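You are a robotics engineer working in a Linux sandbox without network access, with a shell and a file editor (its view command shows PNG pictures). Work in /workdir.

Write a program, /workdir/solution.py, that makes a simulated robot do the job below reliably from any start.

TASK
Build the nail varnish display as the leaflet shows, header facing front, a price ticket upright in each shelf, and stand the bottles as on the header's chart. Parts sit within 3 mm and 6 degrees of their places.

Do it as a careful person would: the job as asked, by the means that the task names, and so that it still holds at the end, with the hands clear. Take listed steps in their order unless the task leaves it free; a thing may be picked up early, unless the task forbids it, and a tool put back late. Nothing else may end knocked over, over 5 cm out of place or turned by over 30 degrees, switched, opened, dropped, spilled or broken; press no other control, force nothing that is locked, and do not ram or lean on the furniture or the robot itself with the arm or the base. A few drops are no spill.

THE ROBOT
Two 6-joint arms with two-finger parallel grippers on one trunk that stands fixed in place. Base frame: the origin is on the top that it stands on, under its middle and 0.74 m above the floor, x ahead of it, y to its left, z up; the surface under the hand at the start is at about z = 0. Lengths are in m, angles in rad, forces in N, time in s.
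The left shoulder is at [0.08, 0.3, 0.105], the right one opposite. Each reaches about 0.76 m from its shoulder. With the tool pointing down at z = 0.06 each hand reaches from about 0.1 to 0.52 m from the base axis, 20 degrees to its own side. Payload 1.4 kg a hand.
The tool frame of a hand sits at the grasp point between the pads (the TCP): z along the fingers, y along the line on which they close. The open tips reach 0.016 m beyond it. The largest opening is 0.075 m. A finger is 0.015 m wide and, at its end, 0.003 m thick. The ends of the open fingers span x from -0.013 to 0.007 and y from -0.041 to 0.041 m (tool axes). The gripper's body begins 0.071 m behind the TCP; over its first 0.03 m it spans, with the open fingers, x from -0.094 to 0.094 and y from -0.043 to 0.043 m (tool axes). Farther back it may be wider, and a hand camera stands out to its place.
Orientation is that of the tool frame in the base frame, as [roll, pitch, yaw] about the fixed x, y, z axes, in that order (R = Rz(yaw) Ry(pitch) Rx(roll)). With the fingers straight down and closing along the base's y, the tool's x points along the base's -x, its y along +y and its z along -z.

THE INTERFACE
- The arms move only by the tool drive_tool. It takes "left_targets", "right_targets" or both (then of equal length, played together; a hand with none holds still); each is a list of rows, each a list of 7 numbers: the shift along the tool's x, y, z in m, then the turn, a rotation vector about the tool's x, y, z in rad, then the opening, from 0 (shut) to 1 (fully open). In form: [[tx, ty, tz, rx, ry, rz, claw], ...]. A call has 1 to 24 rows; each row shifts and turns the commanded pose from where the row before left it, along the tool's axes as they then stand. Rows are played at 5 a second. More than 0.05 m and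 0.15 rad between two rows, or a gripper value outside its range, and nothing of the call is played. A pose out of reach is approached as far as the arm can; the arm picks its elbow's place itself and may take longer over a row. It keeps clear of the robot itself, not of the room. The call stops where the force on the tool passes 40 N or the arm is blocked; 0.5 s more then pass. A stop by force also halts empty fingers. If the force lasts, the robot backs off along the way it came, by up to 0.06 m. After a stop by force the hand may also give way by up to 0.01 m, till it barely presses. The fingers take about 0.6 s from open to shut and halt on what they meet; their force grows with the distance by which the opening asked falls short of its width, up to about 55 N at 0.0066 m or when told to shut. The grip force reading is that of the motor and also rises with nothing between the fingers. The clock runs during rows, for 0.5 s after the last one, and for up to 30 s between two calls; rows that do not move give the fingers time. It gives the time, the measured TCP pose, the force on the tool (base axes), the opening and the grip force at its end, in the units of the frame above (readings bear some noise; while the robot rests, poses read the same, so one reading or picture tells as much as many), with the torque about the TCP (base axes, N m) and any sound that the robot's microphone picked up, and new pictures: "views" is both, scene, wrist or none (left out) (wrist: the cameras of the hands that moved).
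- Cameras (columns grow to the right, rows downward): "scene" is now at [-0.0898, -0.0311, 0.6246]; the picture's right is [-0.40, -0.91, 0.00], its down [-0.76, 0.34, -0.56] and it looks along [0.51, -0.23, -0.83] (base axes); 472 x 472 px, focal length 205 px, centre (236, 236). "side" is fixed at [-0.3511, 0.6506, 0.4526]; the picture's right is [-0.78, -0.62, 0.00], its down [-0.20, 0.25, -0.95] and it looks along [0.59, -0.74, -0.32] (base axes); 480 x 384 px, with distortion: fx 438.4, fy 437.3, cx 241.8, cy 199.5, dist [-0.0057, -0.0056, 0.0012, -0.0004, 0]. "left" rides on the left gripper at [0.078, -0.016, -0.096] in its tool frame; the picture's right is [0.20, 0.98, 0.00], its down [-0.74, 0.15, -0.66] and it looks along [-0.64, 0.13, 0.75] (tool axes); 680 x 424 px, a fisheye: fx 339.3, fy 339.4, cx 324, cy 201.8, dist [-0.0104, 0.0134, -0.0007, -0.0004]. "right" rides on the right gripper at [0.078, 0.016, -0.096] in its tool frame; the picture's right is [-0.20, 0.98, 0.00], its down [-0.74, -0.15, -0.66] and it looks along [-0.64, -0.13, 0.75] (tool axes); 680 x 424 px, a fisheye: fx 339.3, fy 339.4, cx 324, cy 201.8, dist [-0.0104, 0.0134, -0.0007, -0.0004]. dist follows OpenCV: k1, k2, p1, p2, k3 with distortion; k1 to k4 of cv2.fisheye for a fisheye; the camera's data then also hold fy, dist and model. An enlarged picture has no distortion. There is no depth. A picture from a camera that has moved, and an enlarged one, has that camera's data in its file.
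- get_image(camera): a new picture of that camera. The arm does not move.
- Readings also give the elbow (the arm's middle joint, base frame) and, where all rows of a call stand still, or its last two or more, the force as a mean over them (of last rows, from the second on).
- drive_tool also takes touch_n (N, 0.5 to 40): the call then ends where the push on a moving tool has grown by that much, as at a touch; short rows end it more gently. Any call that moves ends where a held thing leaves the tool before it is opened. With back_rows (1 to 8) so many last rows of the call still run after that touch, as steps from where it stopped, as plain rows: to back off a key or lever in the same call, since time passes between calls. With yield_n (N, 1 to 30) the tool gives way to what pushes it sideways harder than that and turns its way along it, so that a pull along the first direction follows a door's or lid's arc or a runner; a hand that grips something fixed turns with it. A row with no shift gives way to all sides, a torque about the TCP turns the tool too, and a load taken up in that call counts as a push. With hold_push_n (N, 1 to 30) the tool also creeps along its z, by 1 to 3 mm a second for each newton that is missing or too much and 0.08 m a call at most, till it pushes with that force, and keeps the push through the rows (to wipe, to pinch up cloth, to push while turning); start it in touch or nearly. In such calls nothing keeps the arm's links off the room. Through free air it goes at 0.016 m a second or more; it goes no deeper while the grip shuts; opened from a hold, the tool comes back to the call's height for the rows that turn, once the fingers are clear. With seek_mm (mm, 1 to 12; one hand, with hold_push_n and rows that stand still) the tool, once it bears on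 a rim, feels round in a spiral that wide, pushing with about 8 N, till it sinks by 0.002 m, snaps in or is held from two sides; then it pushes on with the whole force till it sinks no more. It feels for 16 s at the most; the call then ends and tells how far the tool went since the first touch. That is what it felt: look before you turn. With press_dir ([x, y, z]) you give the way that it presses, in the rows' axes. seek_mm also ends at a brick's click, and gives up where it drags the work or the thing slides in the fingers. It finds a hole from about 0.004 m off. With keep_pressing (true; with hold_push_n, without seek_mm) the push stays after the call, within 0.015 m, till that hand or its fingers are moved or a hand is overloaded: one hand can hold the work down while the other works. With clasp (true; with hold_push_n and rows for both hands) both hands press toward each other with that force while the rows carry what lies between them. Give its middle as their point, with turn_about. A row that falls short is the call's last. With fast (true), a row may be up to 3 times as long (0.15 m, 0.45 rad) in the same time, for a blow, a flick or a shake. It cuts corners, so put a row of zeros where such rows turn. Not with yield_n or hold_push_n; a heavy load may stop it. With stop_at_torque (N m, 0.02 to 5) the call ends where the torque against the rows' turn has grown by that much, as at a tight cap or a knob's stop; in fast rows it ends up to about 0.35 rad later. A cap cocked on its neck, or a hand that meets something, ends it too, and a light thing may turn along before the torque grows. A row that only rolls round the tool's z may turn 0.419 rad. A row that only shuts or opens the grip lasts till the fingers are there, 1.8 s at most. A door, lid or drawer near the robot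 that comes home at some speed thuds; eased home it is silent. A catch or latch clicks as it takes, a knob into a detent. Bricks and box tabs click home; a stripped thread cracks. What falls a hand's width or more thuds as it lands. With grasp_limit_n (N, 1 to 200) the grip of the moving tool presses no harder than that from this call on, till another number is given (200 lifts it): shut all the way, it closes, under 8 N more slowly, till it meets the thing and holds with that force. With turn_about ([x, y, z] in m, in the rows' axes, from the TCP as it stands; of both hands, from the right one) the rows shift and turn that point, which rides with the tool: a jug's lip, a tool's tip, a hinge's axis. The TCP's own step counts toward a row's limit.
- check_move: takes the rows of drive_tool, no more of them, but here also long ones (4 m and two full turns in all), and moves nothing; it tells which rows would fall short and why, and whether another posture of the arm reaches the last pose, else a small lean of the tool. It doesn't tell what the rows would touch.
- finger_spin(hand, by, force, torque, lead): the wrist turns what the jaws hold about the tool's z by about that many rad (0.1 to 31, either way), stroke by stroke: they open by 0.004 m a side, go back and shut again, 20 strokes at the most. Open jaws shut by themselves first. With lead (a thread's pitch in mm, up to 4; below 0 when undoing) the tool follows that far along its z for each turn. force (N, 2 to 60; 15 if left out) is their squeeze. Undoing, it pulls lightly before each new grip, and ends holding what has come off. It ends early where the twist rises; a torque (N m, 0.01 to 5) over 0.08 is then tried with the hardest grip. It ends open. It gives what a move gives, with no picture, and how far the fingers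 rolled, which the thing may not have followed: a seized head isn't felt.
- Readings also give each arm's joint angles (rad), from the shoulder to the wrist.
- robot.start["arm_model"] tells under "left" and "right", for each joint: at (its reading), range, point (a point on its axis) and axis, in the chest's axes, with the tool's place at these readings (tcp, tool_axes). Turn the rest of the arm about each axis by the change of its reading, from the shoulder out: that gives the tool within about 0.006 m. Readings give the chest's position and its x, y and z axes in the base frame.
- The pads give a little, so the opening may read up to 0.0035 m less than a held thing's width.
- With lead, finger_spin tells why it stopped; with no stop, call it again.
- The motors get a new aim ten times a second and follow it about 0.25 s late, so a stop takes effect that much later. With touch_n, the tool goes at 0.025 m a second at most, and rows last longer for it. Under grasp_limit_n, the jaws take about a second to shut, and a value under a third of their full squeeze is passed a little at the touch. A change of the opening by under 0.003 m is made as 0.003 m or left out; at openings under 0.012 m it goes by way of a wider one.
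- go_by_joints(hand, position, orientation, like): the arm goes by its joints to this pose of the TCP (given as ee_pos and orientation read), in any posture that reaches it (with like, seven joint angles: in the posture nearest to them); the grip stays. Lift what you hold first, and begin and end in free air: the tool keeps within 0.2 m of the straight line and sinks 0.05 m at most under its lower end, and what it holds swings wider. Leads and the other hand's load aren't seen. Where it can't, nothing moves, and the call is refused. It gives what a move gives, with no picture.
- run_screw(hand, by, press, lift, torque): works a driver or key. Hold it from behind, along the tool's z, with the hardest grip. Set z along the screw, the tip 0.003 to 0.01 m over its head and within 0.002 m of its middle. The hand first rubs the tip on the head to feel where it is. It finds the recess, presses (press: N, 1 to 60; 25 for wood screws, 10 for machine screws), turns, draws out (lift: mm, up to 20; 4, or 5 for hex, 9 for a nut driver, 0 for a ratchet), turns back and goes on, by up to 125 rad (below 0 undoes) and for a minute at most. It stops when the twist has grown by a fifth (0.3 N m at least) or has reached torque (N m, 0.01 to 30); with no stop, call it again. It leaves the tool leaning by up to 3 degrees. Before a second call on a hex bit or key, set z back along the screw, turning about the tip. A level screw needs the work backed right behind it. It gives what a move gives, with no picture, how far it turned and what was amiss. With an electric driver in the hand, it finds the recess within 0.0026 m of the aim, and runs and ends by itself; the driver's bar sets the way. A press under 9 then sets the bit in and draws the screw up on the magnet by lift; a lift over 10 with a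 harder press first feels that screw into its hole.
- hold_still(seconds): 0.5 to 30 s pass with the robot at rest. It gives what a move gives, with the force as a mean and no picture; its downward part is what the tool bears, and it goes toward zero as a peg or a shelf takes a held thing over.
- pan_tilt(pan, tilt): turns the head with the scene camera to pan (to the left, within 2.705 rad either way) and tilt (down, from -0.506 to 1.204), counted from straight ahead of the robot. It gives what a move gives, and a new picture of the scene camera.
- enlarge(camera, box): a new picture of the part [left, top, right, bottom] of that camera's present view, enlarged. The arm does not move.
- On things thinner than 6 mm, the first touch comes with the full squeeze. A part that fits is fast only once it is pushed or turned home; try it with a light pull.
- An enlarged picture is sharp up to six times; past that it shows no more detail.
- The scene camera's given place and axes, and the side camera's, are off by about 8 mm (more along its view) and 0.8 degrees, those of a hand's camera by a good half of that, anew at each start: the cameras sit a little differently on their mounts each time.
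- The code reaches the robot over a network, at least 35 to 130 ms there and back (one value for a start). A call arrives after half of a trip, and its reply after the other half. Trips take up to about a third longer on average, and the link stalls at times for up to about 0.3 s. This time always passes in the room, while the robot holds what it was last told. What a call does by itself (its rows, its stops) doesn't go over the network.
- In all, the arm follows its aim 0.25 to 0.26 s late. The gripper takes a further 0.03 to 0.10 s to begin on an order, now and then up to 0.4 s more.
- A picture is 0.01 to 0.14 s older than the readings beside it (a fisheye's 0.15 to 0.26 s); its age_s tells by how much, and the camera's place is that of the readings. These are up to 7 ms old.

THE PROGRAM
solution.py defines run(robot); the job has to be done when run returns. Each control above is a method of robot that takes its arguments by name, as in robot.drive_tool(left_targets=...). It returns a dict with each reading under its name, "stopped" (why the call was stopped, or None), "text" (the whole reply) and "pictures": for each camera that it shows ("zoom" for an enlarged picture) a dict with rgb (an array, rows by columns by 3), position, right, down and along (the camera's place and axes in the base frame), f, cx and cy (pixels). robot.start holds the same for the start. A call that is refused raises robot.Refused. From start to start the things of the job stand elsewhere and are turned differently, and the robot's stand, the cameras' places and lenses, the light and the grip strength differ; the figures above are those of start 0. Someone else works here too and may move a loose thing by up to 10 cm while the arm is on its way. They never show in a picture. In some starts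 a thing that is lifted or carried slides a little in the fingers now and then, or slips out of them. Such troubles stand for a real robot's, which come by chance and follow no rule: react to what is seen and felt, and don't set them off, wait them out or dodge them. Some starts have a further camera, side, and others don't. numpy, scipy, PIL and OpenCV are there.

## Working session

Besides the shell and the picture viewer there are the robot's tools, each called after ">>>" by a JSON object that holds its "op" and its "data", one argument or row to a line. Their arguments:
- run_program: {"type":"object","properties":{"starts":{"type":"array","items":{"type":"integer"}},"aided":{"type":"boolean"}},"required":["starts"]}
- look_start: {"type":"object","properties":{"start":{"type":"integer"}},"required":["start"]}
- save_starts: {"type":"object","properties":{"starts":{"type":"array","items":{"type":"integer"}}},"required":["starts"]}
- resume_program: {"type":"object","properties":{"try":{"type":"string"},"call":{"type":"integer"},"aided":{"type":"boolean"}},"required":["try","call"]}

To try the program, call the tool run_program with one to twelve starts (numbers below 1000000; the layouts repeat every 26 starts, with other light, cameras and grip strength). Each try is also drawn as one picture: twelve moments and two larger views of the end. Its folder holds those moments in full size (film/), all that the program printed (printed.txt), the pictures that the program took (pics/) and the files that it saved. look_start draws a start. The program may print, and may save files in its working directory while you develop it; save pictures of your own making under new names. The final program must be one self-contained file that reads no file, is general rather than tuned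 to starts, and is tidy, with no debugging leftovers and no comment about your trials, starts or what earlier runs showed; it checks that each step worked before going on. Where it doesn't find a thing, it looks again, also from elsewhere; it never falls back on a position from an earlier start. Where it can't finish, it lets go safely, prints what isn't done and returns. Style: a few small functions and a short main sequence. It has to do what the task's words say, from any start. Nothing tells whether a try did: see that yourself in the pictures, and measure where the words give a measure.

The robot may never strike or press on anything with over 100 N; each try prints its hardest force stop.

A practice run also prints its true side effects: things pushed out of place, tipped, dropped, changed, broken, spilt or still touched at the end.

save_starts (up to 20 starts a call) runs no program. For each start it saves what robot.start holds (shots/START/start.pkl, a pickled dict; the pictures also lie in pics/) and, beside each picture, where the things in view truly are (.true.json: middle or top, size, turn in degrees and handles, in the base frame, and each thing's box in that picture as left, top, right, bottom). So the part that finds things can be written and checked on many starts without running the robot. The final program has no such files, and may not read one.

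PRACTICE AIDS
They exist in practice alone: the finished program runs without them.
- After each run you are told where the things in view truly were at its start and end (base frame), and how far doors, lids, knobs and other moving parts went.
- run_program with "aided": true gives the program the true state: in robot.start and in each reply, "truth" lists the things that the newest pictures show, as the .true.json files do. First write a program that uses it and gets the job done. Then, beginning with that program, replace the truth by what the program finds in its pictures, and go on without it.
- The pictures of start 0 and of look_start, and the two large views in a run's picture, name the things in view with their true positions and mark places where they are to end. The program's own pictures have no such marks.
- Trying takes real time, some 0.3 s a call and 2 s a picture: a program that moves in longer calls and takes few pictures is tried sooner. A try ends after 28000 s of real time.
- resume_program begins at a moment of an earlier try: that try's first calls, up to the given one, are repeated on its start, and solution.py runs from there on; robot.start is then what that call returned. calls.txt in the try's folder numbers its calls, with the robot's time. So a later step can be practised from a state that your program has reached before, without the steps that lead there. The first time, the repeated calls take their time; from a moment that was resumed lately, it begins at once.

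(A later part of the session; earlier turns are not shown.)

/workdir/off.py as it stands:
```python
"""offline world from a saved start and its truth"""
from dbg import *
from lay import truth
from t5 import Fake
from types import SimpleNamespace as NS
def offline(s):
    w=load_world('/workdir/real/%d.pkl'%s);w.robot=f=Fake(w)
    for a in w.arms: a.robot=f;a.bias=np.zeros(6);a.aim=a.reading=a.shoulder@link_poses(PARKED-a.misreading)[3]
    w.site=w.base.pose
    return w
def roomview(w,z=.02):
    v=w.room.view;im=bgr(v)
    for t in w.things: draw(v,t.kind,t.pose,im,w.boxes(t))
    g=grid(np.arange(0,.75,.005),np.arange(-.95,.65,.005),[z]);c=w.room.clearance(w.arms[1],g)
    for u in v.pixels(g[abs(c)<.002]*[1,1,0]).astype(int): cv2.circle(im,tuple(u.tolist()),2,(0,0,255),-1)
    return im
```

```bash
cd /workdir && cat src/6_planner.py
```

```text
# ---------------------------------------------------------------- paths

LEVERS = np.array([.4, .4, .3, .2, .15, .1])  # about how far each joint moves the hand, in m per rad


def clearance(world, arm, joints, gap, boxes, laden=False):
    """The least free space round the arm for each set of joints."""
    centres, radii = arm.balls(joints, gap, laden)
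    inner, outer = centres[..., :INNER_BALLS - 5, :], centres[..., INNER_BALLS:, :]
    apart = ((outer ** 2).sum(-1)[..., None] + (inner ** 2).sum(-1)[..., None, :]
             - 2 * outer @ np.swapaxes(inner, -1, -2))
    own = ((np.sqrt(np.maximum(apart, 0)) - radii[:INNER_BALLS - 5]).min(-1) - radii[INNER_BALLS:]).min(-1) - 5 * MM
    centres, radii = centres[..., STAND_BALLS:, :], radii[STAND_BALLS:]
    free = np.minimum(world.room.clearance(arm, centres), centres[..., 2])
    low = centres[..., 2] - radii < (boxes[:, 2] + (abs(boxes[:, 12:]) * boxes[:, 3:6]).sum(1)).max(initial=0) + 50 * MM
    free[low] = np.minimum(free[low], box_distance(centres[low], boxes))
    return np.minimum((free - radii).min(-1), 4 * np.minimum(2 * own, arm.guard_room(joints)))


def travel_length(a, b):
    return np.linalg.norm((b - a) * LEVERS, axis=-1)


def between(a, b, step):
    return np.linspace(a, b, int(travel_length(a, b) / step) + 2)


def step_out(arm, joints, aim, room):
    """Of some steps from these joints, one that gains free space and, after that, leads toward the aim."""
    tool, size = arm.tool_at(joints), RANDOM.uniform(.02, .12)
    steps = np.vstack([arm.solve(np.array([raised(tool, size), backed(tool, size)])),
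                       joints + size * unit(RANDOM.normal([0, -.5, 0, 0, 0, 0], 1, (14, 6))) / LEVERS])
    gains = np.minimum(room(steps), .06) - .15 * travel_length(steps, aim) - (arm.leeway(steps) < DEG)
    return steps[np.argmax(gains + RANDOM.normal(0, 4 * MM, len(steps)))]


def way_out(arm, joints, room):
    """Joints a little above or behind these, where a straight way leads to more free space."""
    tool, sizes = arm.tool_at(joints), np.linspace(0, .05, 6)[:, None]
    tools = np.concatenate([raised(tool, sizes), backed(tool, sizes)])
    ways = np.linspace(joints, np.vstack([joints, arm.solve_leaning(tools, tools[:, :3, 3], 12 * DEG)]), 9)
    rooms = room(ways)
    passable = ((rooms.min(0) > min(rooms[0, 0] - 2 * MM, 10 * MM))
                & (arm.leeway(ways).min(0) >= min(DEG, arm.leeway(joints)) - 1e-6))
    return ways[-1, np.argmax(np.minimum(rooms[-1], 30 * MM) - travel_length(joints, ways[-1]) / 10 + passable)]


def route(world, arm, goal):
    """Corners of a way through joint space that keeps its distance from everything, as far as its ends allow."""
    def room(joints):
        return clearance(world, arm, joints, max(arm.gap, arm.opening), boxes, True)

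    def joined(a, b):
        path = between(a, b, .5 * margin)
        needed = np.minimum(margin, (spare + travel_length(path[:, None], ends) * margin / .12).min(1))
        return ((arm.leeway(path) > min(0, arm.leeway(ends).min() - DEG)).all()
                and all((room(path[k::4]) > needed[k::4]).all() for k in (1, 3, 0, 2) if k < len(path)))

    def shortened(chain):
        cut = next(k for k in range(len(chain) - 1, 0, -1) if k == 1 or joined(chain[0], chain[k]))
        return chain[:1] + (shortened(chain[cut:]) if cut < len(chain) - 1 else chain[-1:])

    boxes = world.boxes(arm.load)
    ends = np.array([way_out(arm, end, room) for end in (arm.aimed, goal)])
    spare = room(ends) - 2 * MM
    for margin in np.array([25, 18, 12, 8, 5]) * MM * (1 if arm.calibrated else 2.5):
        trees = [[[end]] for end in ends]  # chains of corners, grown from both ends
        for turn in range(100):
            own, other = trees[turn % 2], trees[1 - turn % 2]
            chain = own[int(len(own) * np.sqrt(RANDOM.random()))]
            if turn:
                chain = chain + [step_out(arm, chain[-1], other[-1][-1], room)]
                if not joined(*chain[-2:]):
                    continue
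                own.append(chain)
            for link in sorted(other, key=lambda link: travel_length(link[-1], chain[-1]))[:2] + other[-1:]:
                if joined(chain[-1], link[-1]):
                    return [arm.aimed, *shortened((chain + link[::-1])[::-1 if turn % 2 else 1]), goal]
    raise Trouble(f'no free way for the {arm.name} arm')


def travel(world, arm, goal):
    """Takes the arm to these joints: briskly in the open, slowly and without friction where it is tight."""
    for other in world.arms:
        if other is not arm and goal is not PARKED and abs(other.aimed - PARKED).max() > 12 * DEG:
            travel(world, other, PARKED)
    corners = route(world, arm, goal)
    path = np.vstack([between(a, b, 4 * MM)[:-1] for a, b in zip(corners, corners[1:])] + [goal])
    room = clearance(world, arm, path, max(arm.gap, arm.opening), world.boxes(arm.load), True)
    room = ndimage.minimum_filter1d(room, 9)
    tools = arm.tool_at(path)
    steps = abs(np.array([offset(a, b) for a, b in zip(tools, tools[1:])]))
    pace = np.clip(room[1:] / (50 * MM), .12, 1)
    rows = np.maximum(np.linalg.norm(steps[:, :3], axis=1) / .04, np.linalg.norm(steps[:, 3:], axis=1) / .125) / pace
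    rows = np.r_[0, np.cumsum(np.maximum(rows, abs(np.diff(path, axis=0)).max(1) / .15))]
    picks = np.interp(np.linspace(0, rows[-1], int(rows[-1]) + 2)[1:], rows, np.arange(len(path)))
    arm.glide(np.array([np.interp(picks, np.arange(len(path)), joint) for joint in path.T]).T,
              1. * (room[picks.astype(int)] < 18 * MM))


def viewpoints(world, arm, points, reach, subject=None):
    """Joints from which the hand's camera looks at the points from about that far, and how good each view is."""
    count, boxes = 4000, world.boxes(arm.load)
    angles = [RANDOM.uniform(*limits, count) * DEG for limits in ((-180, 180), (-20, 70), (-45, 45))]
    tools = pointing(np.zeros(3), *angles)
    sight = RANDOM.normal([-.42, 0, .9], [.06, .12, 0], (count, 3)) * reach * RANDOM.uniform(.85, 1.25, (count, 1))
    tools[:, :3, 3] = points.mean(0) - (tools[:, :3, :3] @ (LENS + sight)[..., None])[..., 0]
    joints, eyes = arm.solve(tools), (tools @ np.r_[LENS, 1])[:, :3]
    steep = unit(eyes - points.mean(0))[:, 2]
    chosen = np.flatnonzero((arm.leeway(joints) > 8 * DEG) & (steep > .42) & (tools[:, 2, 3] > .1))[:400]
    room = clearance(world, arm, joints[chosen], arm.gap, boxes, True)
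    chosen = chosen[room > (30 if arm.calibrated else 65) * MM][:80]
    centres, radii = arm.balls(joints[chosen], arm.gap)
    boxes, scores = world.boxes(arm.load, subject), .3 * steep[chosen]
    for k, eye in enumerate(eyes[chosen]):
        hidden = behind_boxes(eye, points, boxes, 0) | behind_balls(eye, points, np.c_[centres[k], radii], 5 * MM)
        scores[k] -= hidden.mean()
        scores[k] += min(.5, breadth(eye, subject.kind, subject.pose)) if subject else 0
    return joints[chosen], scores - .3 * abs(travel_length(joints[chosen], arm.joints) - .15)


# ---------------------------------------------------------------- grasps

CLEARING = 10  # the cost of putting a thing aside; a comfortable move costs about 1
EASY_SITE = 22
SWEEP = 22 * MM  # the room that the base needs beside its way
HARDEST_STEPS = [('header', 0), ('ticket', 0), ('side', 0), ('side', 1), ('bottle', 0), ('bottle', 2),
                 ('ticket', 2), ('shelf', 2), ('shelf', 0), ('bottle', 6), ('bottle', 8)]


def pinches(pads, headings, tilts, width, slack, cost=0):
    """Rows of pad point, heading, tilt, the part's width there, the fingers' opening and a cost."""
    return [(*np.multiply(pad, MM), heading * DEG, tilt * DEG, width * MM, (width + 2 * slack) * MM, cost)
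            for pad in pads for heading in headings for tilt in tilts]


def hand_fits(kind, tools, back):
    """Whether the hand is clear of a part at each tool pose, and the fingers too once it has drawn back that far."""
    hand, boxes = np.vstack([hand_balls(1), hand_balls(-1)]), SHAPES[kind].boxes
    fingers = apply(backed(tools, back), FINGER_BALLS[:, :3])
    return ((box_distance(apply(tools, hand[:, :3]), boxes) > hand[:, 3] + 2 * MM).all(1)
            & (box_distance(fingers, boxes) > FINGER_BALLS[:, 3] + 4 * MM).all(1))


class Grasps:
    """The ways to hold a kind of part, and the turns that it may take at either end of a move.

    The part meets its seat's rim at the height rim and is clear of it at hover; it comes down from shy in front of it.
    The hand comes and goes over the length back.
    """

    def __init__(self, kind, rows, rim, hover, back, shy=0, leans=(0,), play=0, yaws=(0,)):
        rows, shape = np.array(rows), SHAPES[kind]
        tools = backed(pointing(rows[:, :3], rows[:, 3], rows[:, 4]), 8 * MM)
        fits = hand_fits(kind, tools, back * MM)
        middle = np.average(shape.boxes[:, :2], 0, shape.boxes[:, 3:6].prod(1))
        costs = rows[:, 7] + np.linalg.norm(rows[:, :2] - middle, axis=1) / .08 + .3 * rows[:, 4] ** 2
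        self.tools, self.widths, self.openings, self.costs = tools[fits], rows[fits, 5], rows[fits, 6], costs[fits]
        self.leans, self.yaws = grid(leans, yaws).T[..., None] * DEG
        self.play = play * DEG
        self.rim, self.hover, self.back, self.shy = np.array([rim, hover, back, shy]) * MM

    def turns(self, placing):
        """The part's turns for each grasp. It leans about its foot when placed, and about the pads when taken."""
        pivots = Z * (self.tools @ [0, 0, 8 * MM, 1])[:, 2:3] * (not placing)
        return frame(turn=Z * self.yaws[:, None]) @ frame(pivots, X * self.leans[:, None]) @ frame(-pivots)

    def open_to(self, arm):
        """For an arm with a load, only the grasp that it has."""
        grasps = copy.copy(self)
        if arm.load:
            held = (inv(arm.hold), *arm.pinch, 0)
            grasps.tools, grasps.widths, grasps.openings, grasps.costs = (np.array([value]) for value in held)
        return grasps


GRASPS = {
    'base': Grasps('base', pinches(grid((-70, 70), (-25, 0, 25), [17]), (90, -90), (0, 15, 30), 14.4, 10), 0, 12, 35),
    'side': Grasps('side', pinches([(0, -5, 36), (0, 22, 56), (0, 45, 64)], (90, -90), range(-20, 70, 10), 5, 10),
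                   18, 30, 45),
    'shelf': Grasps('shelf', pinches(grid((-40, -20, 0, 20, 40), [0], [12]), (0, 180), (-10, 0, 10), 43, 7)
                    + pinches(grid((-60, -40, -20, 0, 20, 40, 60), [0], [15]), (0, 180), (-25, 20, 30, 40), 43, 7, .1)
                    + pinches([(0, 6, 19)], (90, -90), (15, 25, 35, 42), 58, 7, 2), 11, 23, 28, 8, (-12, -6, 0, 6, 12)),
    'header': Grasps('header', pinches(grid((-68, -45, -22, 0, 22, 45, 68), [0], (45, 70, 95, 115)), (0, 180),
                                       range(-30, 110, 10), 3, 10), 20, 38, 56, 0, (-6, -3, 0, 3, 6), 3),
    'ticket': Grasps('ticket', pinches(grid((-10, 0, 10), [0], [26]), (0, 180), range(-30, 60, 15), 2, 8.5)
                     + pinches([(0, 0, 26)], (90, -90), (0, 15, 30, 42), 50, 6, 3), 10, 22, 28, 0,
                     (-9, -4, 0, 4, 9), 9, (0, 180)),
    'bottle': Grasps('bottle', pinches([(0, 0, 52)], [0], (-15, 0, 15, 25, 35, 42, 48), 14.4, 8)
                     + pinches([(0, 0, 58)], [0], (-43, -36, -28, 55, 62), 14.4, 8, 1)
                     + pinches([(1, 0, 53)], [0], (-54, -50, -45), 14.4, 8, 2)
                     + pinches([(0, 0, 26)], [0], (-39, -32), 24, 6, 8), 10, 22, 32, 0,
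                     (-15, 0, 15), 0, range(0, 360, 15))}


def approach(arm, kind, tools):
    """Joints before a grasp."""
    tools = backed(tools, GRASPS[kind].back)
    return arm.solve_leaning(tools, (tools @ [0, 0, 16 * MM, 1])[..., :3], 16 * DEG)


def lifted(arm, kind, poses, tools):
    """Joints with the part just picked up. It may lean as it rises, and it draws back from the arm's stand."""
    out = (poses - arm.stand)[..., :3, 3] * [1, 1, 0]
    shift = unit(out) * np.clip(.115 - np.linalg.norm(out, axis=-1, keepdims=True), 0, 14 * MM)
    shift += Z * (GRASPS[kind].hover if len(SHAPES[kind].holder) else 12 * MM)
    return arm.solve_leaning(frame(shift) @ tools, poses[..., :3, 3] + shift, 10 * DEG)


def stations(arm, kind, poses, tools, placing):
    """Joints at a grasp, before it, and with the part above its place."""
    above = arm.solve(raised(tools, GRASPS[kind].hover)) if placing else lifted(arm, kind, poses, tools)
    return np.stack([arm.solve(tools), approach(arm, kind, tools), above])


def options(world, arm, kind, pose, placing, fixed, movable=NO_BOXES, wanted=True):
    """For each grasp of a part at this pose, its lowest cost and the turn of the part for that."""
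    grasps, caution = GRASPS[kind].open_to(arm), 1 / (1 + world.setbacks)
    pose = raised(pose, max(0, rest_height(kind) - pose[2, 3]))  # seen from afar, it may seem sunk into the table
    turns = grasps.turns(placing)
    tools = pose @ turns @ grasps.tools
    able = (arm.leeway(arm.solve(tools)) > 2 * DEG * caution) & wanted & ~(placing & (abs(grasps.leans) > grasps.play))
    costs = np.full(able.shape, np.inf)
    if able.any():
        joints = stations(arm, kind, pose, tools[able], placing)
        gaps = np.broadcast_to(grasps.openings, able.shape)[able]
        leeway, room = arm.leeway(joints).min(0), clearance(world, arm, joints, gaps, fixed).min(0)
        spare = clearance(world, arm, joints, gaps, movable).min(0) if len(movable) else room
        unhindered = spare > np.minimum(room, 3 * MM) - 1e-6
        tight = np.where(unhindered, 3 * MM / np.maximum(np.minimum(room, spare), MM), CLEARING)
        possible = (room > 1.5 * MM * caution) & (leeway > 2 * DEG * caution)
        costs[able] = np.where(possible, tight + 3 * DEG / leeway, np.inf)
    costs += (grasps.leans / (6 * DEG)) ** 2 + grasps.costs / 2
    return costs.min(0), turns[costs.argmin(0), np.arange(costs.shape[1])]


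def covered(kind, poses, things, margin):
    """Those of the things that a part at these poses would come too close to."""
    balls = SHAPES[kind].balls
    centres = apply(poses, balls[:, :3])
    return [thing for thing in things if (box_distance(centres, thing.boxes) < balls[:, 3] + margin).any()]


def slide(start, target):
    """Poses of the base as it is drawn over the table to the target, and turned toward the end of the way."""
    shares = np.linspace(0, 1, 13)[:, None]
    places = start[:3, 3] + np.minimum(1, 1.4 * shares) * (target - start)[:3, 3]
    return frame(places, Z * (yaw_of(start) + shares ** 1.6 * offset(start, target)[5]))


class Move:
    """One arm's way to take a thing from a start to a target with one grasp; the cost is infinite if there is none."""

    def __init__(self, world, arm, thing, start, target):
        self.arm, self.thing, self.start, self.target, self.seat = arm, thing, start, target, None
        movable, grasps = world.movable(thing), GRASPS[thing.kind].open_to(arm)
        boxes = world.boxes(thing, *movable), boxes_of_all(movable)
        costs, ends = options(world, arm, thing.kind, target, True, *boxes)
        wanted = costs < np.inf
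        picking, starts = (0, ends) if arm.load else options(world, arm, thing.kind, start, False, *boxes, wanted)
        costs += picking + RANDOM.uniform(0, .4 * min(world.setbacks, 5), len(costs))
        for pose in slide(start, target)[2:-1:2] if thing is world.base else []:
            costs += options(world, arm, 'base', pose, True, boxes[0], NO_BOXES, costs < np.inf)[0] / 5
        best = costs.argmin()
        self.cost = costs[best] + .5 * (abs(arm.aimed - PARKED).max() < 12 * DEG)
        self.grasp, self.opening, self.width = grasps.tools[best], grasps.openings[best], grasps.widths[best]
        self.first_turn, self.last_turn = starts[best], ends[best]

    def blockers(self, world):
        """The things to put aside first."""
        kind, movable = self.thing.kind, world.movable(self.thing)
        ends = np.array([self.start @ self.first_turn, self.target @ self.last_turn])
        way = slide(self.start, self.target) if kind == 'base' else ends
        centres, radii = self.arm.balls(stations(self.arm, kind, way, way @ self.grasp, False), self.opening)
        return (covered(kind, way[1:], movable, (SWEEP if kind == 'base' else 10 * MM))
                + [thing for thing in movable if (box_distance(centres, thing.boxes) < radii + 1.5 * MM).any()])


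def best_move(world, things, target, start=None):
    arms = [arm for arm in world.arms if arm.load] or world.ready_arms
    moves = [Move(world, arm, thing, thing.pose if start is None else start, target)
             for arm in arms for thing in things]
    return min(moves, key=lambda move: move.cost)


def floor_room(world, kind, poses, boxes):
    """How far a part at each of these poses is from the boxes and from the room."""
    balls = SHAPES[kind].balls[::len(SHAPES[kind].balls) // 100 + 1]
    centres = apply(poses, balls[:, :3])
    rooms = [box_distance(centres, boxes)] + [world.room.clearance(arm, centres) for arm in world.arms]
    return (np.min(rooms, 0) - balls[:, 3]).min(1)


def free_spots(world, kind, boxes, margin, count):
    """Random poses on the table that keep this far from the boxes and from the room."""
    places = RANDOM.uniform((.12, -.5, 0), (.5, .45, 0), (count, 3))
    poses = frame(places, Z * RANDOM.uniform(-np.pi, np.pi, (count, 1)))
    return poses[floor_room(world, kind, poses, boxes) > margin]


def relay(world, thing, target=None):
    """The best move to a free spot of the table from which the thing can go on to the target, or to a seat."""
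    plate, target = SHAPES['base'].boxes[:1], world.site @ SEATS[thing.kind][1] if target is None else target
    boxes = np.vstack([world.boxes(thing), *(placed(plate, pose) for pose in slide(world.base.pose, world.site))])
    spots, found = [free_spots(world, thing.kind, boxes, margin, 800)[:100] for margin in (40 * MM, SWEEP + 3 * MM)], []
    for spot in np.vstack(spots):
        if distance(spot, thing.pose) > .06 or abs(offset(spot, thing.pose)[5]) > .5 and thing.kind != 'bottle':
            move = best_move(world, [thing], spot)
            if move.cost < np.inf:
                found.append((move.cost + min(best_move(world, [thing], target, spot).cost, 3 * CLEARING), move))
        if sum(cost < 1.5 * CLEARING for cost, _ in found) > 5:
            break
    if not found:
        thing.sure, thing.vagueness = False, np.inf
        raise Trouble(f'no way to move the {thing.kind}')
    return min(found, key=lambda pair: pair[0])[1]


def unblocked(world, move):
    """This move, or one that takes something out of its way."""
    for _ in range(3):
        for blocker in move.blockers(world)[:1]:
            move = relay(world, blocker)
    return move


def next_move(world, things, target, seat=None):
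    """The move of one of the things to the target, or else a move that prepares it."""
    move = best_move(world, things, target)
    move.seat = seat
    if move.cost == np.inf and things[0] not in world.movable():
        for thing in things:
            thing.sure = False
        raise Trouble(f'the {things[0].kind} cannot be brought to its place')
    return unblocked(world, move if move.cost < np.inf else relay(world, things[RANDOM.integers(len(things))], target))


def obstacles(world, site, kind, number):
    """What cannot be put aside when this step is due, if the display is built at this site."""
    before = STEPS[:STEPS.index((kind, number))]
    gone = [thing for other in {'base', kind, *dict(before)} for thing in world.of(other)]
    built = [placed(SHAPES[other].boxes, site @ SEATS[other][n]) for other, n in before]
    return np.vstack([world.boxes(*gone, *world.movable()), placed(SHAPES['base'].boxes, site), *built])


def pick_costs(world, thing, fixed, wanted=(True, True)):
    """The cost of taking a thing, for each arm and grasp."""
    return np.array([options(world, arm, thing.kind, thing.pose, False, fixed, NO_BOXES, some)[0]
                     for arm, some in zip(world.ready_arms, wanted)])


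def hemmed_in(world):
    """The loose things that will be much harder to take once the display stands beside them."""
    now = world.boxes(*world.movable())
    return [thing for thing in world.movable() if pick_costs(world, thing, now).min() + 3
            < pick_costs(world, thing, obstacles(world, world.site, thing.kind, 2)).min()]


def site_cost(world, site, picking, limit):
    """How awkward the job would be with the base at this site; the counting ends at the limit."""
    total = 0
    for kind, number in HARDEST_STEPS:
        fixed, seat = obstacles(world, site, kind, number), site @ SEATS[kind][number]
        placing = np.array([options(world, arm, kind, seat, True, fixed)[0] for arm in world.ready_arms])
        if kind in ('shelf', 'bottle'):
            costs = [min((picking[thing] + placing).min(), min(picking[thing].min(), 2) + placing.min() + 2)
                     for thing in world.loose(kind)]
        else:
            costs = [(pick_costs(world, thing, fixed, picking[thing] + placing < np.inf) + placing).min()
                     for thing in world.loose(kind)]
            costs += 2 * np.maximum(np.array(costs) - 2.5, 0)  # these parts cannot be put aside for a better grasp
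        total += min(np.mean(costs), 5 * CLEARING)
        if total > limit:
            break
    return total


def choose_site(world):
    """Where to build: where the base stands, unless the arms can work much better where it can be drawn to."""
    base, movable = world.base, world.movable()
    picking = {thing: pick_costs(world, thing, world.boxes(thing, *movable)) for thing in world.things}
    best, lowest = base.pose, site_cost(world, base.pose, picking, np.inf)
    fixed, efforts = world.boxes(base, *movable), []
    for site in free_spots(world, 'base', fixed, SWEEP, 6000) if lowest > EASY_SITE else []:
        way = slide(base.pose, site)
        room = floor_room(world, 'base', way, fixed)
        if (room > np.minimum(SWEEP, room[0] + np.arange(-1, 12) * 2 * MM)).all():
            clearing, turn = len(covered('base', way, movable, SWEEP)), abs(offset(base.pose, site)[5])
            efforts.append((4 + 2 * clearing + 15 * distance(site, base.pose) + turn, site))
    for effort, site in sorted(efforts, key=lambda pair: pair[0])[:500]:
        cost = effort + site_cost(world, site, picking, lowest - effort)
        if cost < lowest and best_move(world, [base], site).cost < np.inf:
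            best, lowest = site, cost
    return best
```

```bash
cd /workdir && cat src/4_arm.py; cat t95.py; ls runs/059_start517 | head -20; cat dev.py
```

```text
# ---------------------------------------------------------------- the arms

UPPER_ARM, FOREARM, WRIST, ELBOW_KINK = .264, .2522, .074, .2403
WRIST_TO_TCP = np.array([.044, 0, .1663])
JOINT_RANGE = np.array([(-2.5, 2.5), (-1.536, 2.059), (ELBOW_KINK + .1, 3.054),
                        (-1.536, 1.536), (-1.536, 1.536), (-2.059, 2.059)])
PARKED = np.array([0, -27, 70, 15, 0, 0]) * DEG
FRICTION = np.array([.25, -.7, .9, -.65, .7, .55]) * DEG  # dead band of each joint, signed to shake against each other
SWING = np.outer([1.4, 1.4, 1.4, 1, .6, .2, -.1, -.4, -.4, -.4], np.eye(6)[0]) * DEG  # takes up the first joint's play
STIFFNESS = np.array([8, 8, 8, 2, 1, 1])  # of the joints, relative to each other
WIDEST, LENS, MOST_ROWS = 75 * MM, np.array([.078, 0, -.096]), 24


def link_poses(joints):
    """Upper arm, forearm, wrist and tool, from a point on the turning axis at shoulder height."""
    q = np.moveaxis(np.asarray(joints), -1, 0)[..., None]
    upper = frame(turn=Z * q[0]) @ frame(X * .02, Y * q[1])
    fore = upper @ frame(Z * UPPER_ARM, Y * (q[2] - ELBOW_KINK))
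    wrist = fore @ frame(Z * FOREARM, Y * (q[3] + ELBOW_KINK))
    return upper, fore, wrist, wrist @ frame(Z * WRIST, -X * q[4]) @ frame(turn=Z * q[5]) @ frame(WRIST_TO_TCP)


def joints_for(tool):
    """The inverse of link_poses; a pose out of reach gives a straight elbow."""
    axes = tool[..., :3, :3]
    x, y, z = np.moveaxis(tool[..., :3, 3] - axes @ WRIST_TO_TCP, -1, 0)
    swing = np.arctan2(y, x)
    cos, sin = np.cos(swing)[..., None], np.sin(swing)[..., None]
    ahead, left, up = np.moveaxis(axes, -2, 0)
    out, side = cos * ahead + sin * left, cos * left - sin * ahead
    pitch = np.arctan2(out[..., 2], up[..., 2]) % (2 * np.pi)
    across = np.cos(pitch)[..., None] * out - np.sin(pitch)[..., None] * up
    r, h = np.hypot(x, y) - .02 - WRIST * np.sin(pitch), z - WRIST * np.cos(pitch)
    bend = np.arccos(np.clip((r * r + h * h - UPPER_ARM ** 2 - FOREARM ** 2) / (2 * UPPER_ARM * FOREARM), -1, 1))
    shoulder = np.arctan2(r, h) - np.arctan2(FOREARM * np.sin(bend), UPPER_ARM + FOREARM * np.cos(bend))
    return np.stack([swing, shoulder, bend + ELBOW_KINK, pitch - shoulder - bend - ELBOW_KINK,
                     np.arcsin(np.clip(side[..., 2], -1, 1)), np.arctan2(-across[..., 1], across[..., 0])], -1)


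def row_of_balls(a, b, radius):
    count = int(np.linalg.norm(np.subtract(b, a)) / max(1.4 * radius, 4)) + 2
    return np.c_[np.linspace(a, b, count), np.full(count, radius)] * MM


def hand_balls(side):
    """The gripper's body, its motor and the camera on its stalk."""
    body = [row_of_balls((x, -29, -76), (x, 29, -76), 15) for x in (-82, -60, -44, -26, -7)]
    motor = [row_of_balls((-44, 0, -110), (-44, 0, -175), 31), row_of_balls((-85, -8, -102), (-85, 8, -102), 16)]
    camera = [row_of_balls((-15, 0, -125), (70, side * 15, -114), 8), np.array([89, side * 18, -110, 19]) * MM]
    return np.vstack(body + motor + camera)


FINGER_ROWS = ((14.5, -4, 1.5), (9, -9, 2), (2, -16, 2.5), (-6, -23, 3.2), (-15, -31, 4.8), (-26, -40, 7),
               (-38, -52, 10), (-52, -75, 13), (-61, -9, 17))
FINGER_BALLS = np.vstack([row_of_balls((7 - r, way * r, z), (back, way * r, z), r)
                          for z, back, r in FINGER_ROWS for way in (-1, 1)])
ARM_BALLS = (row_of_balls((0, 0, -60), (0, 0, 0), 50), row_of_balls((0, 0, 50), (0, 0, 264), 40),
             row_of_balls((-45, 0, 30), (0, 0, 252), 42), row_of_balls((-55, 0, 74), (55, 0, 74), 33))
STAND_BALLS, INNER_BALLS = len(ARM_BALLS[0]) + 1, sum(map(len, ARM_BALLS))
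MAST = boxes_of([(-45, 45, -45, 45, 0, 30), (-200, 25, -35, 35, 0, 700)])
# The robot keeps these balls on its hand away from its mast, its stands' plates and its upper arm.
GUARD_BALLS = np.array([(-22, 0, -18, 51), (-40, 0, -78, 70), (90, 0, -110, 22)]) * MM
GUARDED = np.vstack([MAST, boxes_of([(-103, 103, y - 115, y + 115, 0, 56) for y in (-300, 300)])])
GUARDED_ARM = np.vstack([row_of_balls((-20, 0, -10), (-20, 0, 0), 75), row_of_balls((0, 0, 50), (0, 0, 264), 44)])


def pose_of(reply, hand):
    return frame(reply[hand + '_ee_pos'], Rotation.from_euler('xyz', reply[hand + '_orientation']).as_rotvec())


class Arm:
    """One arm. Its joints and tool pose are the true ones, as far as the calibration knows them.

    The errors are six numbers each for its stand, its camera's mount, its joints, and the joints' passing play.
    The bias is the shift and turn that make up for how the tool trails its aim.
    """

    def __init__(self, robot, name, errors):
        self.robot, self.name, self.errors, self.hand = robot, name, errors, hand_balls(1 if name == 'right' else -1)
        points = np.array(robot.start['arm_model'][name]['point'])
        self.shoulder = frame(np.r_[points[0, :2], points[1, 2]] + robot.start['chest position'])
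        self.opening, self.load, self.hold, self.bias, self.calibrated = WIDEST, None, None, np.zeros(6), False
        self.read(robot.start)
        self.aim, self.adrift, self.pinch = self.reading, False, None

    def read(self, reply):
        self.reading = pose_of(reply, self.name)
        self.gap, self.force = reply[self.name + '_finger_gap'], np.array(reply[self.name + '_force'])
        if self.load:
            self.load.pose = self.tool @ self.hold

    @property
    def stand(self):
        return self.shoulder @ twist(self.errors[:6])

    @property
    def misreading(self):
        return self.errors[12:18] + self.errors[18:]

    @property
    def joints(self):
        return joints_for(inv(self.shoulder) @ self.reading) + self.misreading

    @property
    def aimed(self):
        return joints_for(nudged(inv(self.shoulder) @ self.aim, -self.bias)) + self.misreading

    @property
    def tool(self):
        return self.tool_at(self.joints)

    def tool_at(self, joints):
        return self.stand @ link_poses(joints)[3]

    def solve(self, tools):
        return joints_for(inv(self.stand) @ tools)

    def solve_leaning(self, tools, pivots, most):
        """Joints for the tool poses; where the wrist needs it, the hand tips outward about the pivots, up to most."""
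        axes = unit(np.cross(pivots - self.stand[:3, 3], Z))
        joints = np.array([self.solve(frame(pivots, axes * lean) @ frame(-pivots) @ tools)
                           for lean in np.linspace(0, most, 5)])
        return np.take_along_axis(joints, np.minimum(self.leeway(joints), 4 * DEG).argmax(0)[None, ..., None], 0)[0]

    def leeway(self, joints):
        """How far, in rad, the joints are from their stops, a straight elbow, and a wrist over the shoulder."""
        read = joints - self.misreading
        slopes = np.sin(np.cumsum(read[..., 1:4], -1) - [0, ELBOW_KINK, 0])
        straight = np.maximum(np.minimum(joints, read)[..., 2] - ELBOW_KINK, 0) ** 2 / 2 - DEG
        room = np.minimum(read - JOINT_RANGE[:, 0], JOINT_RANGE[:, 1] - read).min(-1)
        return np.minimum(np.minimum(room, straight), 4 * slopes @ [UPPER_ARM, FOREARM, WRIST])

    def guard_room(self, joints):
        """How far the hand is from where the robot would stop it for coming too near to itself."""
        upper, *_, tool = link_poses(joints - self.misreading)
        centres = apply(self.shoulder @ nudged(tool, self.bias), GUARD_BALLS[:, :3])
        other = np.diag([1, -1, 1, 1]) @ self.shoulder @ link_poses(PARKED)[0]
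        ways = [apply(inv(link), centres)[..., None, :] - GUARDED_ARM[:, :3] for link in (self.shoulder @ upper, other)]
        to_arms = [(np.linalg.norm(way, axis=-1) - GUARDED_ARM[:, 3]).min(-1) for way in ways]
        return (np.min([*to_arms, box_distance(centres, GUARDED)], 0) - GUARD_BALLS[:, 3]).min(-1)

    def balls(self, joints, gap, laden=False):
        """Centres and radii of balls that cover the stand, the arm, the hand, the load if asked, and the fingers."""
        links = [self.stand @ pose for pose in link_poses(joints)]
        tool = links[-1]
        stand = np.broadcast_to(self.stand, tool.shape)
        parts = [*zip([stand] + links, ARM_BALLS + (self.hand,)), (tool, FINGER_BALLS)]
        if laden and self.load:
            parts.insert(-1, (tool @ self.hold, SHAPES[self.load.kind].balls))
        centres = [apply(pose, balls[:, :3]) for pose, balls in parts]
        centres[-1] += np.sign(FINGER_BALLS[:, 1:2]) * (np.asarray(gap)[..., None] / 2 * tool[..., :3, 1])[..., None, :]
        return np.concatenate(centres, -2), np.concatenate([balls[:, 3] for _, balls in parts])

    def true_camera(self, given):
        """The true pose of a hand camera's picture, from the pose that came with it."""
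        lens = frame(apply(inv(self.reading), given[:3, 3]))
        return self.tool @ lens @ twist(self.errors[6:12]) @ inv(lens) @ inv(self.reading) @ given

    def rows_to(self, aims):
        """The rows toward these poses, with long steps divided, and the pose after each of them."""
        steps = [self.aim]
        for aim in aims:
            step = offset(steps[-1], aim)
            for left in range(int(max(np.linalg.norm(step[:3]) / .048, np.linalg.norm(step[3:]) / .145)) + 1, 0, -1):
                steps.append(steps[-1] @ twist(offset(steps[-1], aim) / left))
        opening = float(np.clip(self.opening / WIDEST, 0, 1))
        return [[*map(float, offset(a, b)), opening] for a, b in zip(steps, steps[1:])], steps[1:]

    def play(self, path, **options):
        """Sends a row for each set of joints, the shortest call first. A few rows that fall short are left out."""
        asked = joints_for(nudged(link_poses(np.array(path) - self.misreading)[3], self.bias))
        aims, left_out = list(self.shoulder @ link_poses(np.clip(asked, *JOINT_RANGE.T))[3]), 0
        while aims:
            rows, aims = self.rows_to(aims)
            count = (len(rows) - 1) % MOST_ROWS + 1
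            targets = {self.name + '_targets': rows[:count]}
            short = re.search(r'fall short: rows? (\d+)', self.robot.check_move(**targets)['text'])
            if short:
                left_out += 1
                if left_out > 12 or int(short[1]) == len(aims):
                    raise Trouble(f'the {self.name} arm cannot go there')
                del aims[int(short[1]) - 1]
                continue
            reply = self.robot.drive_tool(**targets, **options)
            self.read(reply)
            self.aim, aims = self.reading if reply['stopped'] else aims[count - 1], aims[count:]
            if reply['stopped']:
                raise Trouble(f'{self.name} arm: {reply["stopped"]}')
            self.adrift |= 'out of reach' in reply['text']
            if self.adrift and self.guard_room(self.joints) > 3 * MM:
                self.take_aim(reply)

    def take_aim(self, reply):
        """After a row has fallen short, the commanded pose is unknown; this sets it to where the tool is."""
        with suppress(self.robot.Refused):
            self.read(self.robot.go_by_joints(hand=self.name, position=list(reply[self.name + '_ee_pos']),
                                              orientation=list(reply[self.name + '_orientation'])))
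            self.aim, self.adrift = pose_of(reply, self.name), False

    def glide(self, path, shake=1.):
        """Follows a path. A shake takes the friction out of the joints; it fades at the end and rests between calls."""
        sizes = np.broadcast_to(shake, len(path))
        sizes = np.r_[sizes[0] / 2, sizes[1:], sizes[-1] * np.array([.85, .7, .55, .4] if sizes[-1] else []), 0, 0]
        sizes[::-MOST_ROWS] = 0
        path = np.array([*path] + [path[-1]] * (len(sizes) - len(path)))
        shaken = path + (2.7 * sizes * (-1) ** np.arange(len(path)))[:, None] * FRICTION
        self.play(np.where(self.guard_room(shaken)[:, None] > 0, shaken, path))

    def line(self, step, *poses, swing=0):
        """Joints along straight ways from the tool through these poses; the arm may swing in sideways to the first."""
        legs = []
        for start, end in zip((self.tool, *poses), poses):
            move = offset(start, end)
            count = int(np.hypot(np.linalg.norm(move[:3]), .2 * np.linalg.norm(move[3:])) / step) + 1
            legs.append(self.solve(start @ twist(np.linspace(0, 1, count + 1)[1:, None] * move)))
        return np.vstack(legs[:1] + [legs[0][-1] + swing * SWING] * abs(swing) + legs[1:])

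    def give(self):
        """How the joints yield to a push on the load from below, for each metre that the load is raised by it."""
        heights = (self.tool_at(self.joints + 1e-4 * np.eye(7, 6)) @ self.hold)[:, 2, 3]
        slopes = (heights[:6] - heights[6]) / 1e-4
        return slopes / STIFFNESS / (slopes ** 2 / STIFFNESS).sum()

    def settle(self, goal, tolerance, swing=0):
        """Glides to a tool pose nearby, in free air, and learns the bias that brings the tool exactly there."""
        for gain in (.8, .5, .35):
            self.glide(self.line(4.5 * MM, *[goal] * 4, swing=swing))
            miss, limits = offset(self.tool, goal), np.repeat([12 * MM, 2 * DEG], 3)
            size = np.linalg.norm(miss[:3]) + .05 * np.linalg.norm(miss[3:])
            miss = (miss.reshape(2, 3) @ self.tool[:3, :3].T).ravel()
            self.bias = np.clip(self.bias + gain * min(1, size / (2 * MM)) * miss, -limits, limits)
            if size < tolerance:
                break

    def holds(self, width):
        return self.gap > max(width / 4, width - 5 * MM)

    def grip(self, opening, force=200):
        self.opening = opening
        self.play([self.aimed] * (3 if force > 55 else 7), grasp_limit_n=force)

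import t93
from t93 import *
w=t93.w=load_world('pics/w517.pkl',t93.w.robot);a=w.arms[0];hd=w.of('header')[0];hd.racked=False
p=pic(M[389]);a.reading=camera_pose(p)@inv(mount['left']@R);G=GRASPS['header']
g=min(G.tools,key=lambda g:np.linalg.norm(offset(raised(hd.pose,.038)@g,a.tool)*[1,1,1,.1,.1,.1]));print(fmt(offset(np.eye(4),g)))
a.load=hd;a.hold=inv(g);a.gap=2.2*MM;ims=[];hosts=hosts_of(w,'header',0)
for n in (389,396,405,412,423,434,449,454,463,470,485,490,497,504,519,528,537):
    if n==528: a.load=None;a.gap=.023
    b0=w.base.pose;v,f=look(n,a,hosts)
    print(n,'base %.2f/%.2f'%(f[w.base].quality,f[w.base].seen),fmt(offset(b0,f[w.base].pose)) if f[w.base].seen else '','| he',fmt(offset(w.seat('header',0),hd.pose)),'| hold',fmt(offset(inv(g),a.hold)))
    for h in hosts:
        if f[h].seen: print('      side',h.seat,'%.2f/%.2f'%(f[h].quality,f[h].seen),fmt(offset(w.seat('header',0),f[h].pose@inv(SEATS['side'][h.seat])@SEATS['header'][0])))
    if a.load:
        Q[:]=[pic(M[n+1]),pic(M[n+2])];N[:]=[0,0];w.enlarged=lambda things: w.scene_view(Q[1])
        vs,fs=w.glance(a,hosts);print('      glance base %.2f'%fs[w.base].quality,'breadth %.2f'%breadth(vs.eye,'header',hd.pose),hd in fs)
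    im=bgr(v)
    for h in hosts: draw(v,'side',w.seat('side',h.seat),im,w.boxes(h))
    if a.load: draw(v,'header',hd.pose,im,w.boxes(hd),(255,0,0))
    ims.append(cv2.resize(im[:200,200:500],(390,260)))
cv2.imwrite('pics/a.png',stack(ims,4))
calls.txt
film
film.png
pics
printed.txt
solution.py
"""dev hooks: log.txt, overlays in looks/, checkpoints"""
from dbg import *
import re
SEEN=set();T0=time.time();S=dict(calls=0,t=0,n=0,truth=None)
def log(*a): print('%4.0f %4.0f c%d'%(time.time()-T0,S['t'],S['calls']),*a,file=open('log.txt','a'))
class Rob:
    def __init__(s,r): s.r=r;s.start=r.start;s.Refused=r.Refused
    def __getattr__(s,n):
        def f(**k):
            S['calls']+=1;d=getattr(s.r,n)(**k);S['t']=d.get('time_s',S['t'])
            if d.get('truth'): S['truth']=d['truth']
            if d.get('stopped'): log('STOPPED',d['stopped'])
            for l in d['text'].splitlines():
                key=re.sub(r'[-0-9.]+','',l)[:25]
                if 'sound' in l.lower() or 'heard' in l.lower() or 'short' in l.lower() or key not in SEEN and S['n']>2 and not l.startswith(('left','right','time','chest','head')): log('TEXT',l[:200])
                SEEN.add(key)
            S['last']=d
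            if S['t']>S.setdefault('t0',S['t'])+2300: raise RuntimeError('dev time cap')
            return d
        return f
def overlay(w,view,fits,name):
    im=bgr(view)
    for t,f in fits.items():
        if f.seen>0:
            draw(view,t.kind,f.pose,im,w.boxes(t),(0,255,0) if f.quality>GOOD_FIT else (0,0,255))
    os.makedirs('looks',exist_ok=True);cv2.imwrite('looks/'+name+'.jpg',im)
_look=World.look
def look(w,arm,*a,**k):
    before=list(w.things);pre=dict(things=[(t.kind,t.pose,t.seat) for t in w.things],hold=arm.hold,tool=arm.tool)
    view,fits=_look(w,arm,*a,**k);S['n']+=1;name='%03d'%S['n']
    overlay(w,view,fits,name)
    pickle.dump(dict(rgb=cv2.imencode('.png',S['last']['pictures']['zoom']['rgb'])[1],pose=view.pose,focal=view.focal,centre=view.centre,balls=view.balls,pre=pre,fits=[(t.kind,f.pose,f.quality,t.seat,t is arm.load) for t,f in fits.items()],boxes=[w.boxes(t) for t in fits],truth=S['truth'],tool=arm.tool),open('looks/'+name+'.pkl','wb'))
    log('look',name,arm.name,' '.join('%s%s:%.2f/%.2f'%(t.kind[:2],'*' if t is arm.load else '' if t.seat is None else t.seat,f.quality,f.seen) for t,f in fits.items() if f.seen>.05 and (len(fits)<6 or f.quality<GOOD_FIT and f.seen>.3 or t.kind=='base')),'LOST '+' '.join(t.kind for t in before if t not in w.things) if len(w.things)<len(before) else '')
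    return view,fits
World.look=look
_glance=World.glance
def glance(w,arm,things):
    pre=arm.hold;pre_things=[(t.kind,t.pose,t.seat) for t in w.things];pose0=[None];_sv=World.scene_view
    view,fits=_glance(w,arm,things);S['n']+=1;name='%03dg'%S['n']
    given=w.scene_error@camera_pose(S['last']['pictures']['zoom'])
    f2=dict(fits);f2[w.base]=copy.copy(fits[w.base]);f2[w.base].pose=view.pose@inv(given)@fits[w.base].pose
    overlay(w,view,f2,name)
    pickle.dump(dict(rgb=cv2.imencode('.png',S['last']['pictures']['zoom']['rgb'])[1],pose=view.pose,focal=view.focal,centre=view.centre,balls=view.balls,pre=dict(things=pre_things,hold=pre,tool=arm.tool),fits=[(t.kind,f.pose,f.quality,t.seat,t is arm.load) for t,f in f2.items()],boxes=[w.boxes(t) for t in fits],truth=S['truth'],tool=arm.tool),open('looks/'+name+'.pkl','wb'))
    log('glance',name,' '.join('%s%s:%.2f/%.2f'%(t.kind[:2],'*' if t is arm.load else '' if t.seat is None else t.seat,f.quality,f.seen) for t,f in fits.items()),'base',fmt(offset(w.base.pose,fits[w.base].pose)),'| load',fmt(offset(pre,arm.hold)),'|',' '.join('%.1f'%(apply(inv(w.seat('side',t.seat))@f.pose,[0,.07,.1])[0]/MM) for t,f in fits.items() if t.kind=='side'))
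    return view,fits
World.glance=glance
_survey=World.survey
def survey(w):
    _survey(w);v=w.room.view;im=bgr(v)
    for t in w.things: draw(v,t.kind,t.pose,im,w.boxes(t))
    S['n']+=1;os.makedirs('looks',exist_ok=True);cv2.imwrite('looks/%03ds.jpg'%S['n'],im);log('survey missing',w.missing())
World.survey=survey
def compare(w,truth):
    out=[]
    for t in truth:
        k=kind_of(t['name']);P=true_pose(t);c=w.of(k)
        if c:
            b=min(c,key=lambda x:distance(x.pose,P));d=(b.pose[:3,3]-P[:3,3])/MM;out.append('%s(%.0f,%.0f)'%(k[:2],d[0],d[1]))
    log('err',' '.join(out))
core.print=lambda *a: log('PRINT',*a)
def hook(name,after=None,before=None,owner=core):
    f=getattr(owner,name)
    def g(*a,**k):
        t=time.time()
        if before: before(*a,**k)
        try: r=f(*a,**k)
        except Trouble as e:
            if not getattr(e,'said',0): e.said=1;log('TROUBLE in',name,e)
            raise
        if time.time()-t>15 and name in('route','next_move','choose_site'): log(name,'took %.0f'%(time.time()-t))
        if after: after(r,*a,**k)
        return r
    setattr(owner,name,g)
    if owner is core: globals()[name]=g
for n in ('route','grab','pick','drag','sight','refresh','carry'): hook(n)
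def say_move(m,w,*a): log('MOVE',m.thing.kind,m.seat,m.arm.name,'%.1f'%m.cost,pp(m.start),'->',pp(m.target),'pad(%.0f %.0f %.0f) w%.0f tilt %.0f'%(*(m.grasp@[0,0,.008,1])[:3]/MM,m.width/MM,np.arccos(-m.grasp[2,2])/DEG*np.sign(m.grasp[2,0]*-1)))
hook('next_move');hook('unblocked',say_move)
hook('lower',lambda r,*d: log('  lower %.1f'%(r/MM),'calls',S['calls']-S['c0']),lambda *a: S.update(c0=S['calls']))
hook('place',lambda r,w,m: log('  placed',fmt(offset((w.seat(m.thing.kind,m.seat) if m.seat is not None else m.target@m.last_turn),m.thing.pose))),lambda w,m: log('  gap %.1f hold'%(m.arm.gap/MM),fmt(offset(np.eye(4),m.grasp@m.arm.hold))))
hook('choose_site',lambda r,w: log('SITE',pp(r)))
hook('take_stock',lambda r,w: (compare(w,S['truth0']),log('scene error',fmt(offset(np.eye(4),w.scene_error)))))
hook('settle',lambda r,a,goal,*x: log('  settle',S['calls']-S['c1'],fmt(offset(goal,a.tool)),'bias',fmt(a.bias)) if distance(goal,a.tool)>3.5*MM else 0,lambda *a: S.update(c1=S['calls']),Arm)
class Enough(BaseException): pass
def checkpoint(w,count=1):
    save_world(w,'w%d.pkl'%S['calls']);log('CHECKPOINT');S['steps']=S.get('steps',999)-count
    if S['steps']<0: raise Enough
_play=Arm.play
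def play(a,path,**k):
    try: _play(a,path,**k)
    finally:
        f=lambda x: ' '.join('%.2f'%v for v in x)
        print(S['calls'],a.name,len(path),'|',f(path[-1]/DEG),'|',f((a.joints-path[-1])/DEG),'|',f(a.bias/np.repeat([MM,DEG],3)),'|',f(a.force),'| %.1f %d'%(a.gap/MM,a.load is not None),file=open('joints.txt','a'))
Arm.play=play
hook('persist',None,lambda w,step,*d: checkpoint(w,step is core.fill_seat) if step is not core.fill_seat or not w.seated(*d) else 0)
def begin(robot):
    r=Rob(robot);S['truth0']=robot.start.get('truth',[])
    if 'arm_model' in robot.start and robot.start['time_s']<.1: return World(r),True
    for l in open('/workdir/resume.txt').read().splitlines():
        name,steps=l.split();w=pickle.load(open('/workdir/'+name,'rb'))
        if all(np.linalg.norm(a.reading[:3,3]-robot.start[a.name+'_ee_pos'])<.02 for a in w.arms): break
    else: raise RuntimeError('no checkpoint matches')
    S['steps']=int(steps);S['calls']=int(name.split('/w')[-1][:-4]);log('RESUME',name);w=load_world('/workdir/'+name,r)
    for a in w.arms: a.read(robot.start)
    return w,False
def dev_run(robot):
    import traceback
    w,fresh=begin(robot);S['w']=w
    if not fresh: core.get_ready=lambda w: setattr(w,'site',w.base.pose if any(t.seat is not None for t in w.things) else None)
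    try: exec(compile(SRC,'run','exec'),vars(core),dict(world=w,robot=w.robot))
    except Exception: log('CRASH',traceback.format_exc()[-1500:])
    except Enough: return
    S['steps']=999;checkpoint(w)
import inspect as _i,textwrap
SRC=textwrap.dedent(''.join(l for l in _i.getsourcelines(core.run)[0][1:] if 'World(' not in l)).replace('except Exception as','except Trouble as')
def probe(arm,goal,landing,aside,way):
    log('   peck goal %.0f'%(goal/MM),fmt(landing),'aside',np.round(aside[:2]/MM,1),'way',way)
core.probe=probe
```

```bash
cd /workdir; grep -h -B6 -A3 "placed" log.txt | head -5; ls runs | tail -12; cat t93.py | head -40
```

```text
058_start514
058_start515
058_start516
058_start578
059_start517
059_start518
059_start519
059_start520
059_start521
059_start522
059_start591
059_start594
from rep import *
import off
d='runs/059_start517'
C=[l.split() for l in open(d+'/calls.txt')];E=[c for c in C if c[3] in('enlarge','get_image')]
F=sorted([f for f in glob.glob(d+'/pics/*.png') if '/000_' not in f],key=lambda f:int(f.split('/')[-1].split('_')[0]))
M={int(e[0]):f for e,f in zip(E,F)}
w,Q,N,mount=replay(d,0,20)
w0=pickle.load(open('runs/053_start526/w125.pkl','rb'));z=pic(sorted(glob.glob('runs/053_start526/pics/*_zoom.png'))[-1])
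R=inv(mount['right'])@inv(w0.arms[1].reading)@camera_pose(z)
def park():
    for a in w.arms: a.aim=a.reading=a.shoulder@link_poses(PARKED)[3]
def look(n,a,things=[]):
    p=pic(M[n]);Q[:]=[p];N[:]=[n];park();a.aim=a.reading=camera_pose(p)@inv(mount[a.name]@R)
    if a.load: a.load.pose=a.tool@a.hold
    return w.look(a,things)
if __name__=='__main__':
    H=[n for n in sorted(M) if n<376 and json.load(open(M[n][:-4]+'.json'))['f']==386.7]
    for n in H:
        p=json.load(open(M[n][:-4]+'.json'));print(n,[int(a.leeway(a.solve(camera_pose(p)@inv(mount[a.name]@R)))/DEG) for a in w.arms],np.round(p['position'],2),end=' | ')
    cv2.imwrite('pics/a.png',stack([cv2.putText(cv2.resize(cv2.imread(M[n]),(200,200),interpolation=cv2.INTER_AREA),str(n),(5,20),0,.6,(0,255,255),2) for n in H+[376,389]],9))grep: log.txt: No such file or directory
```

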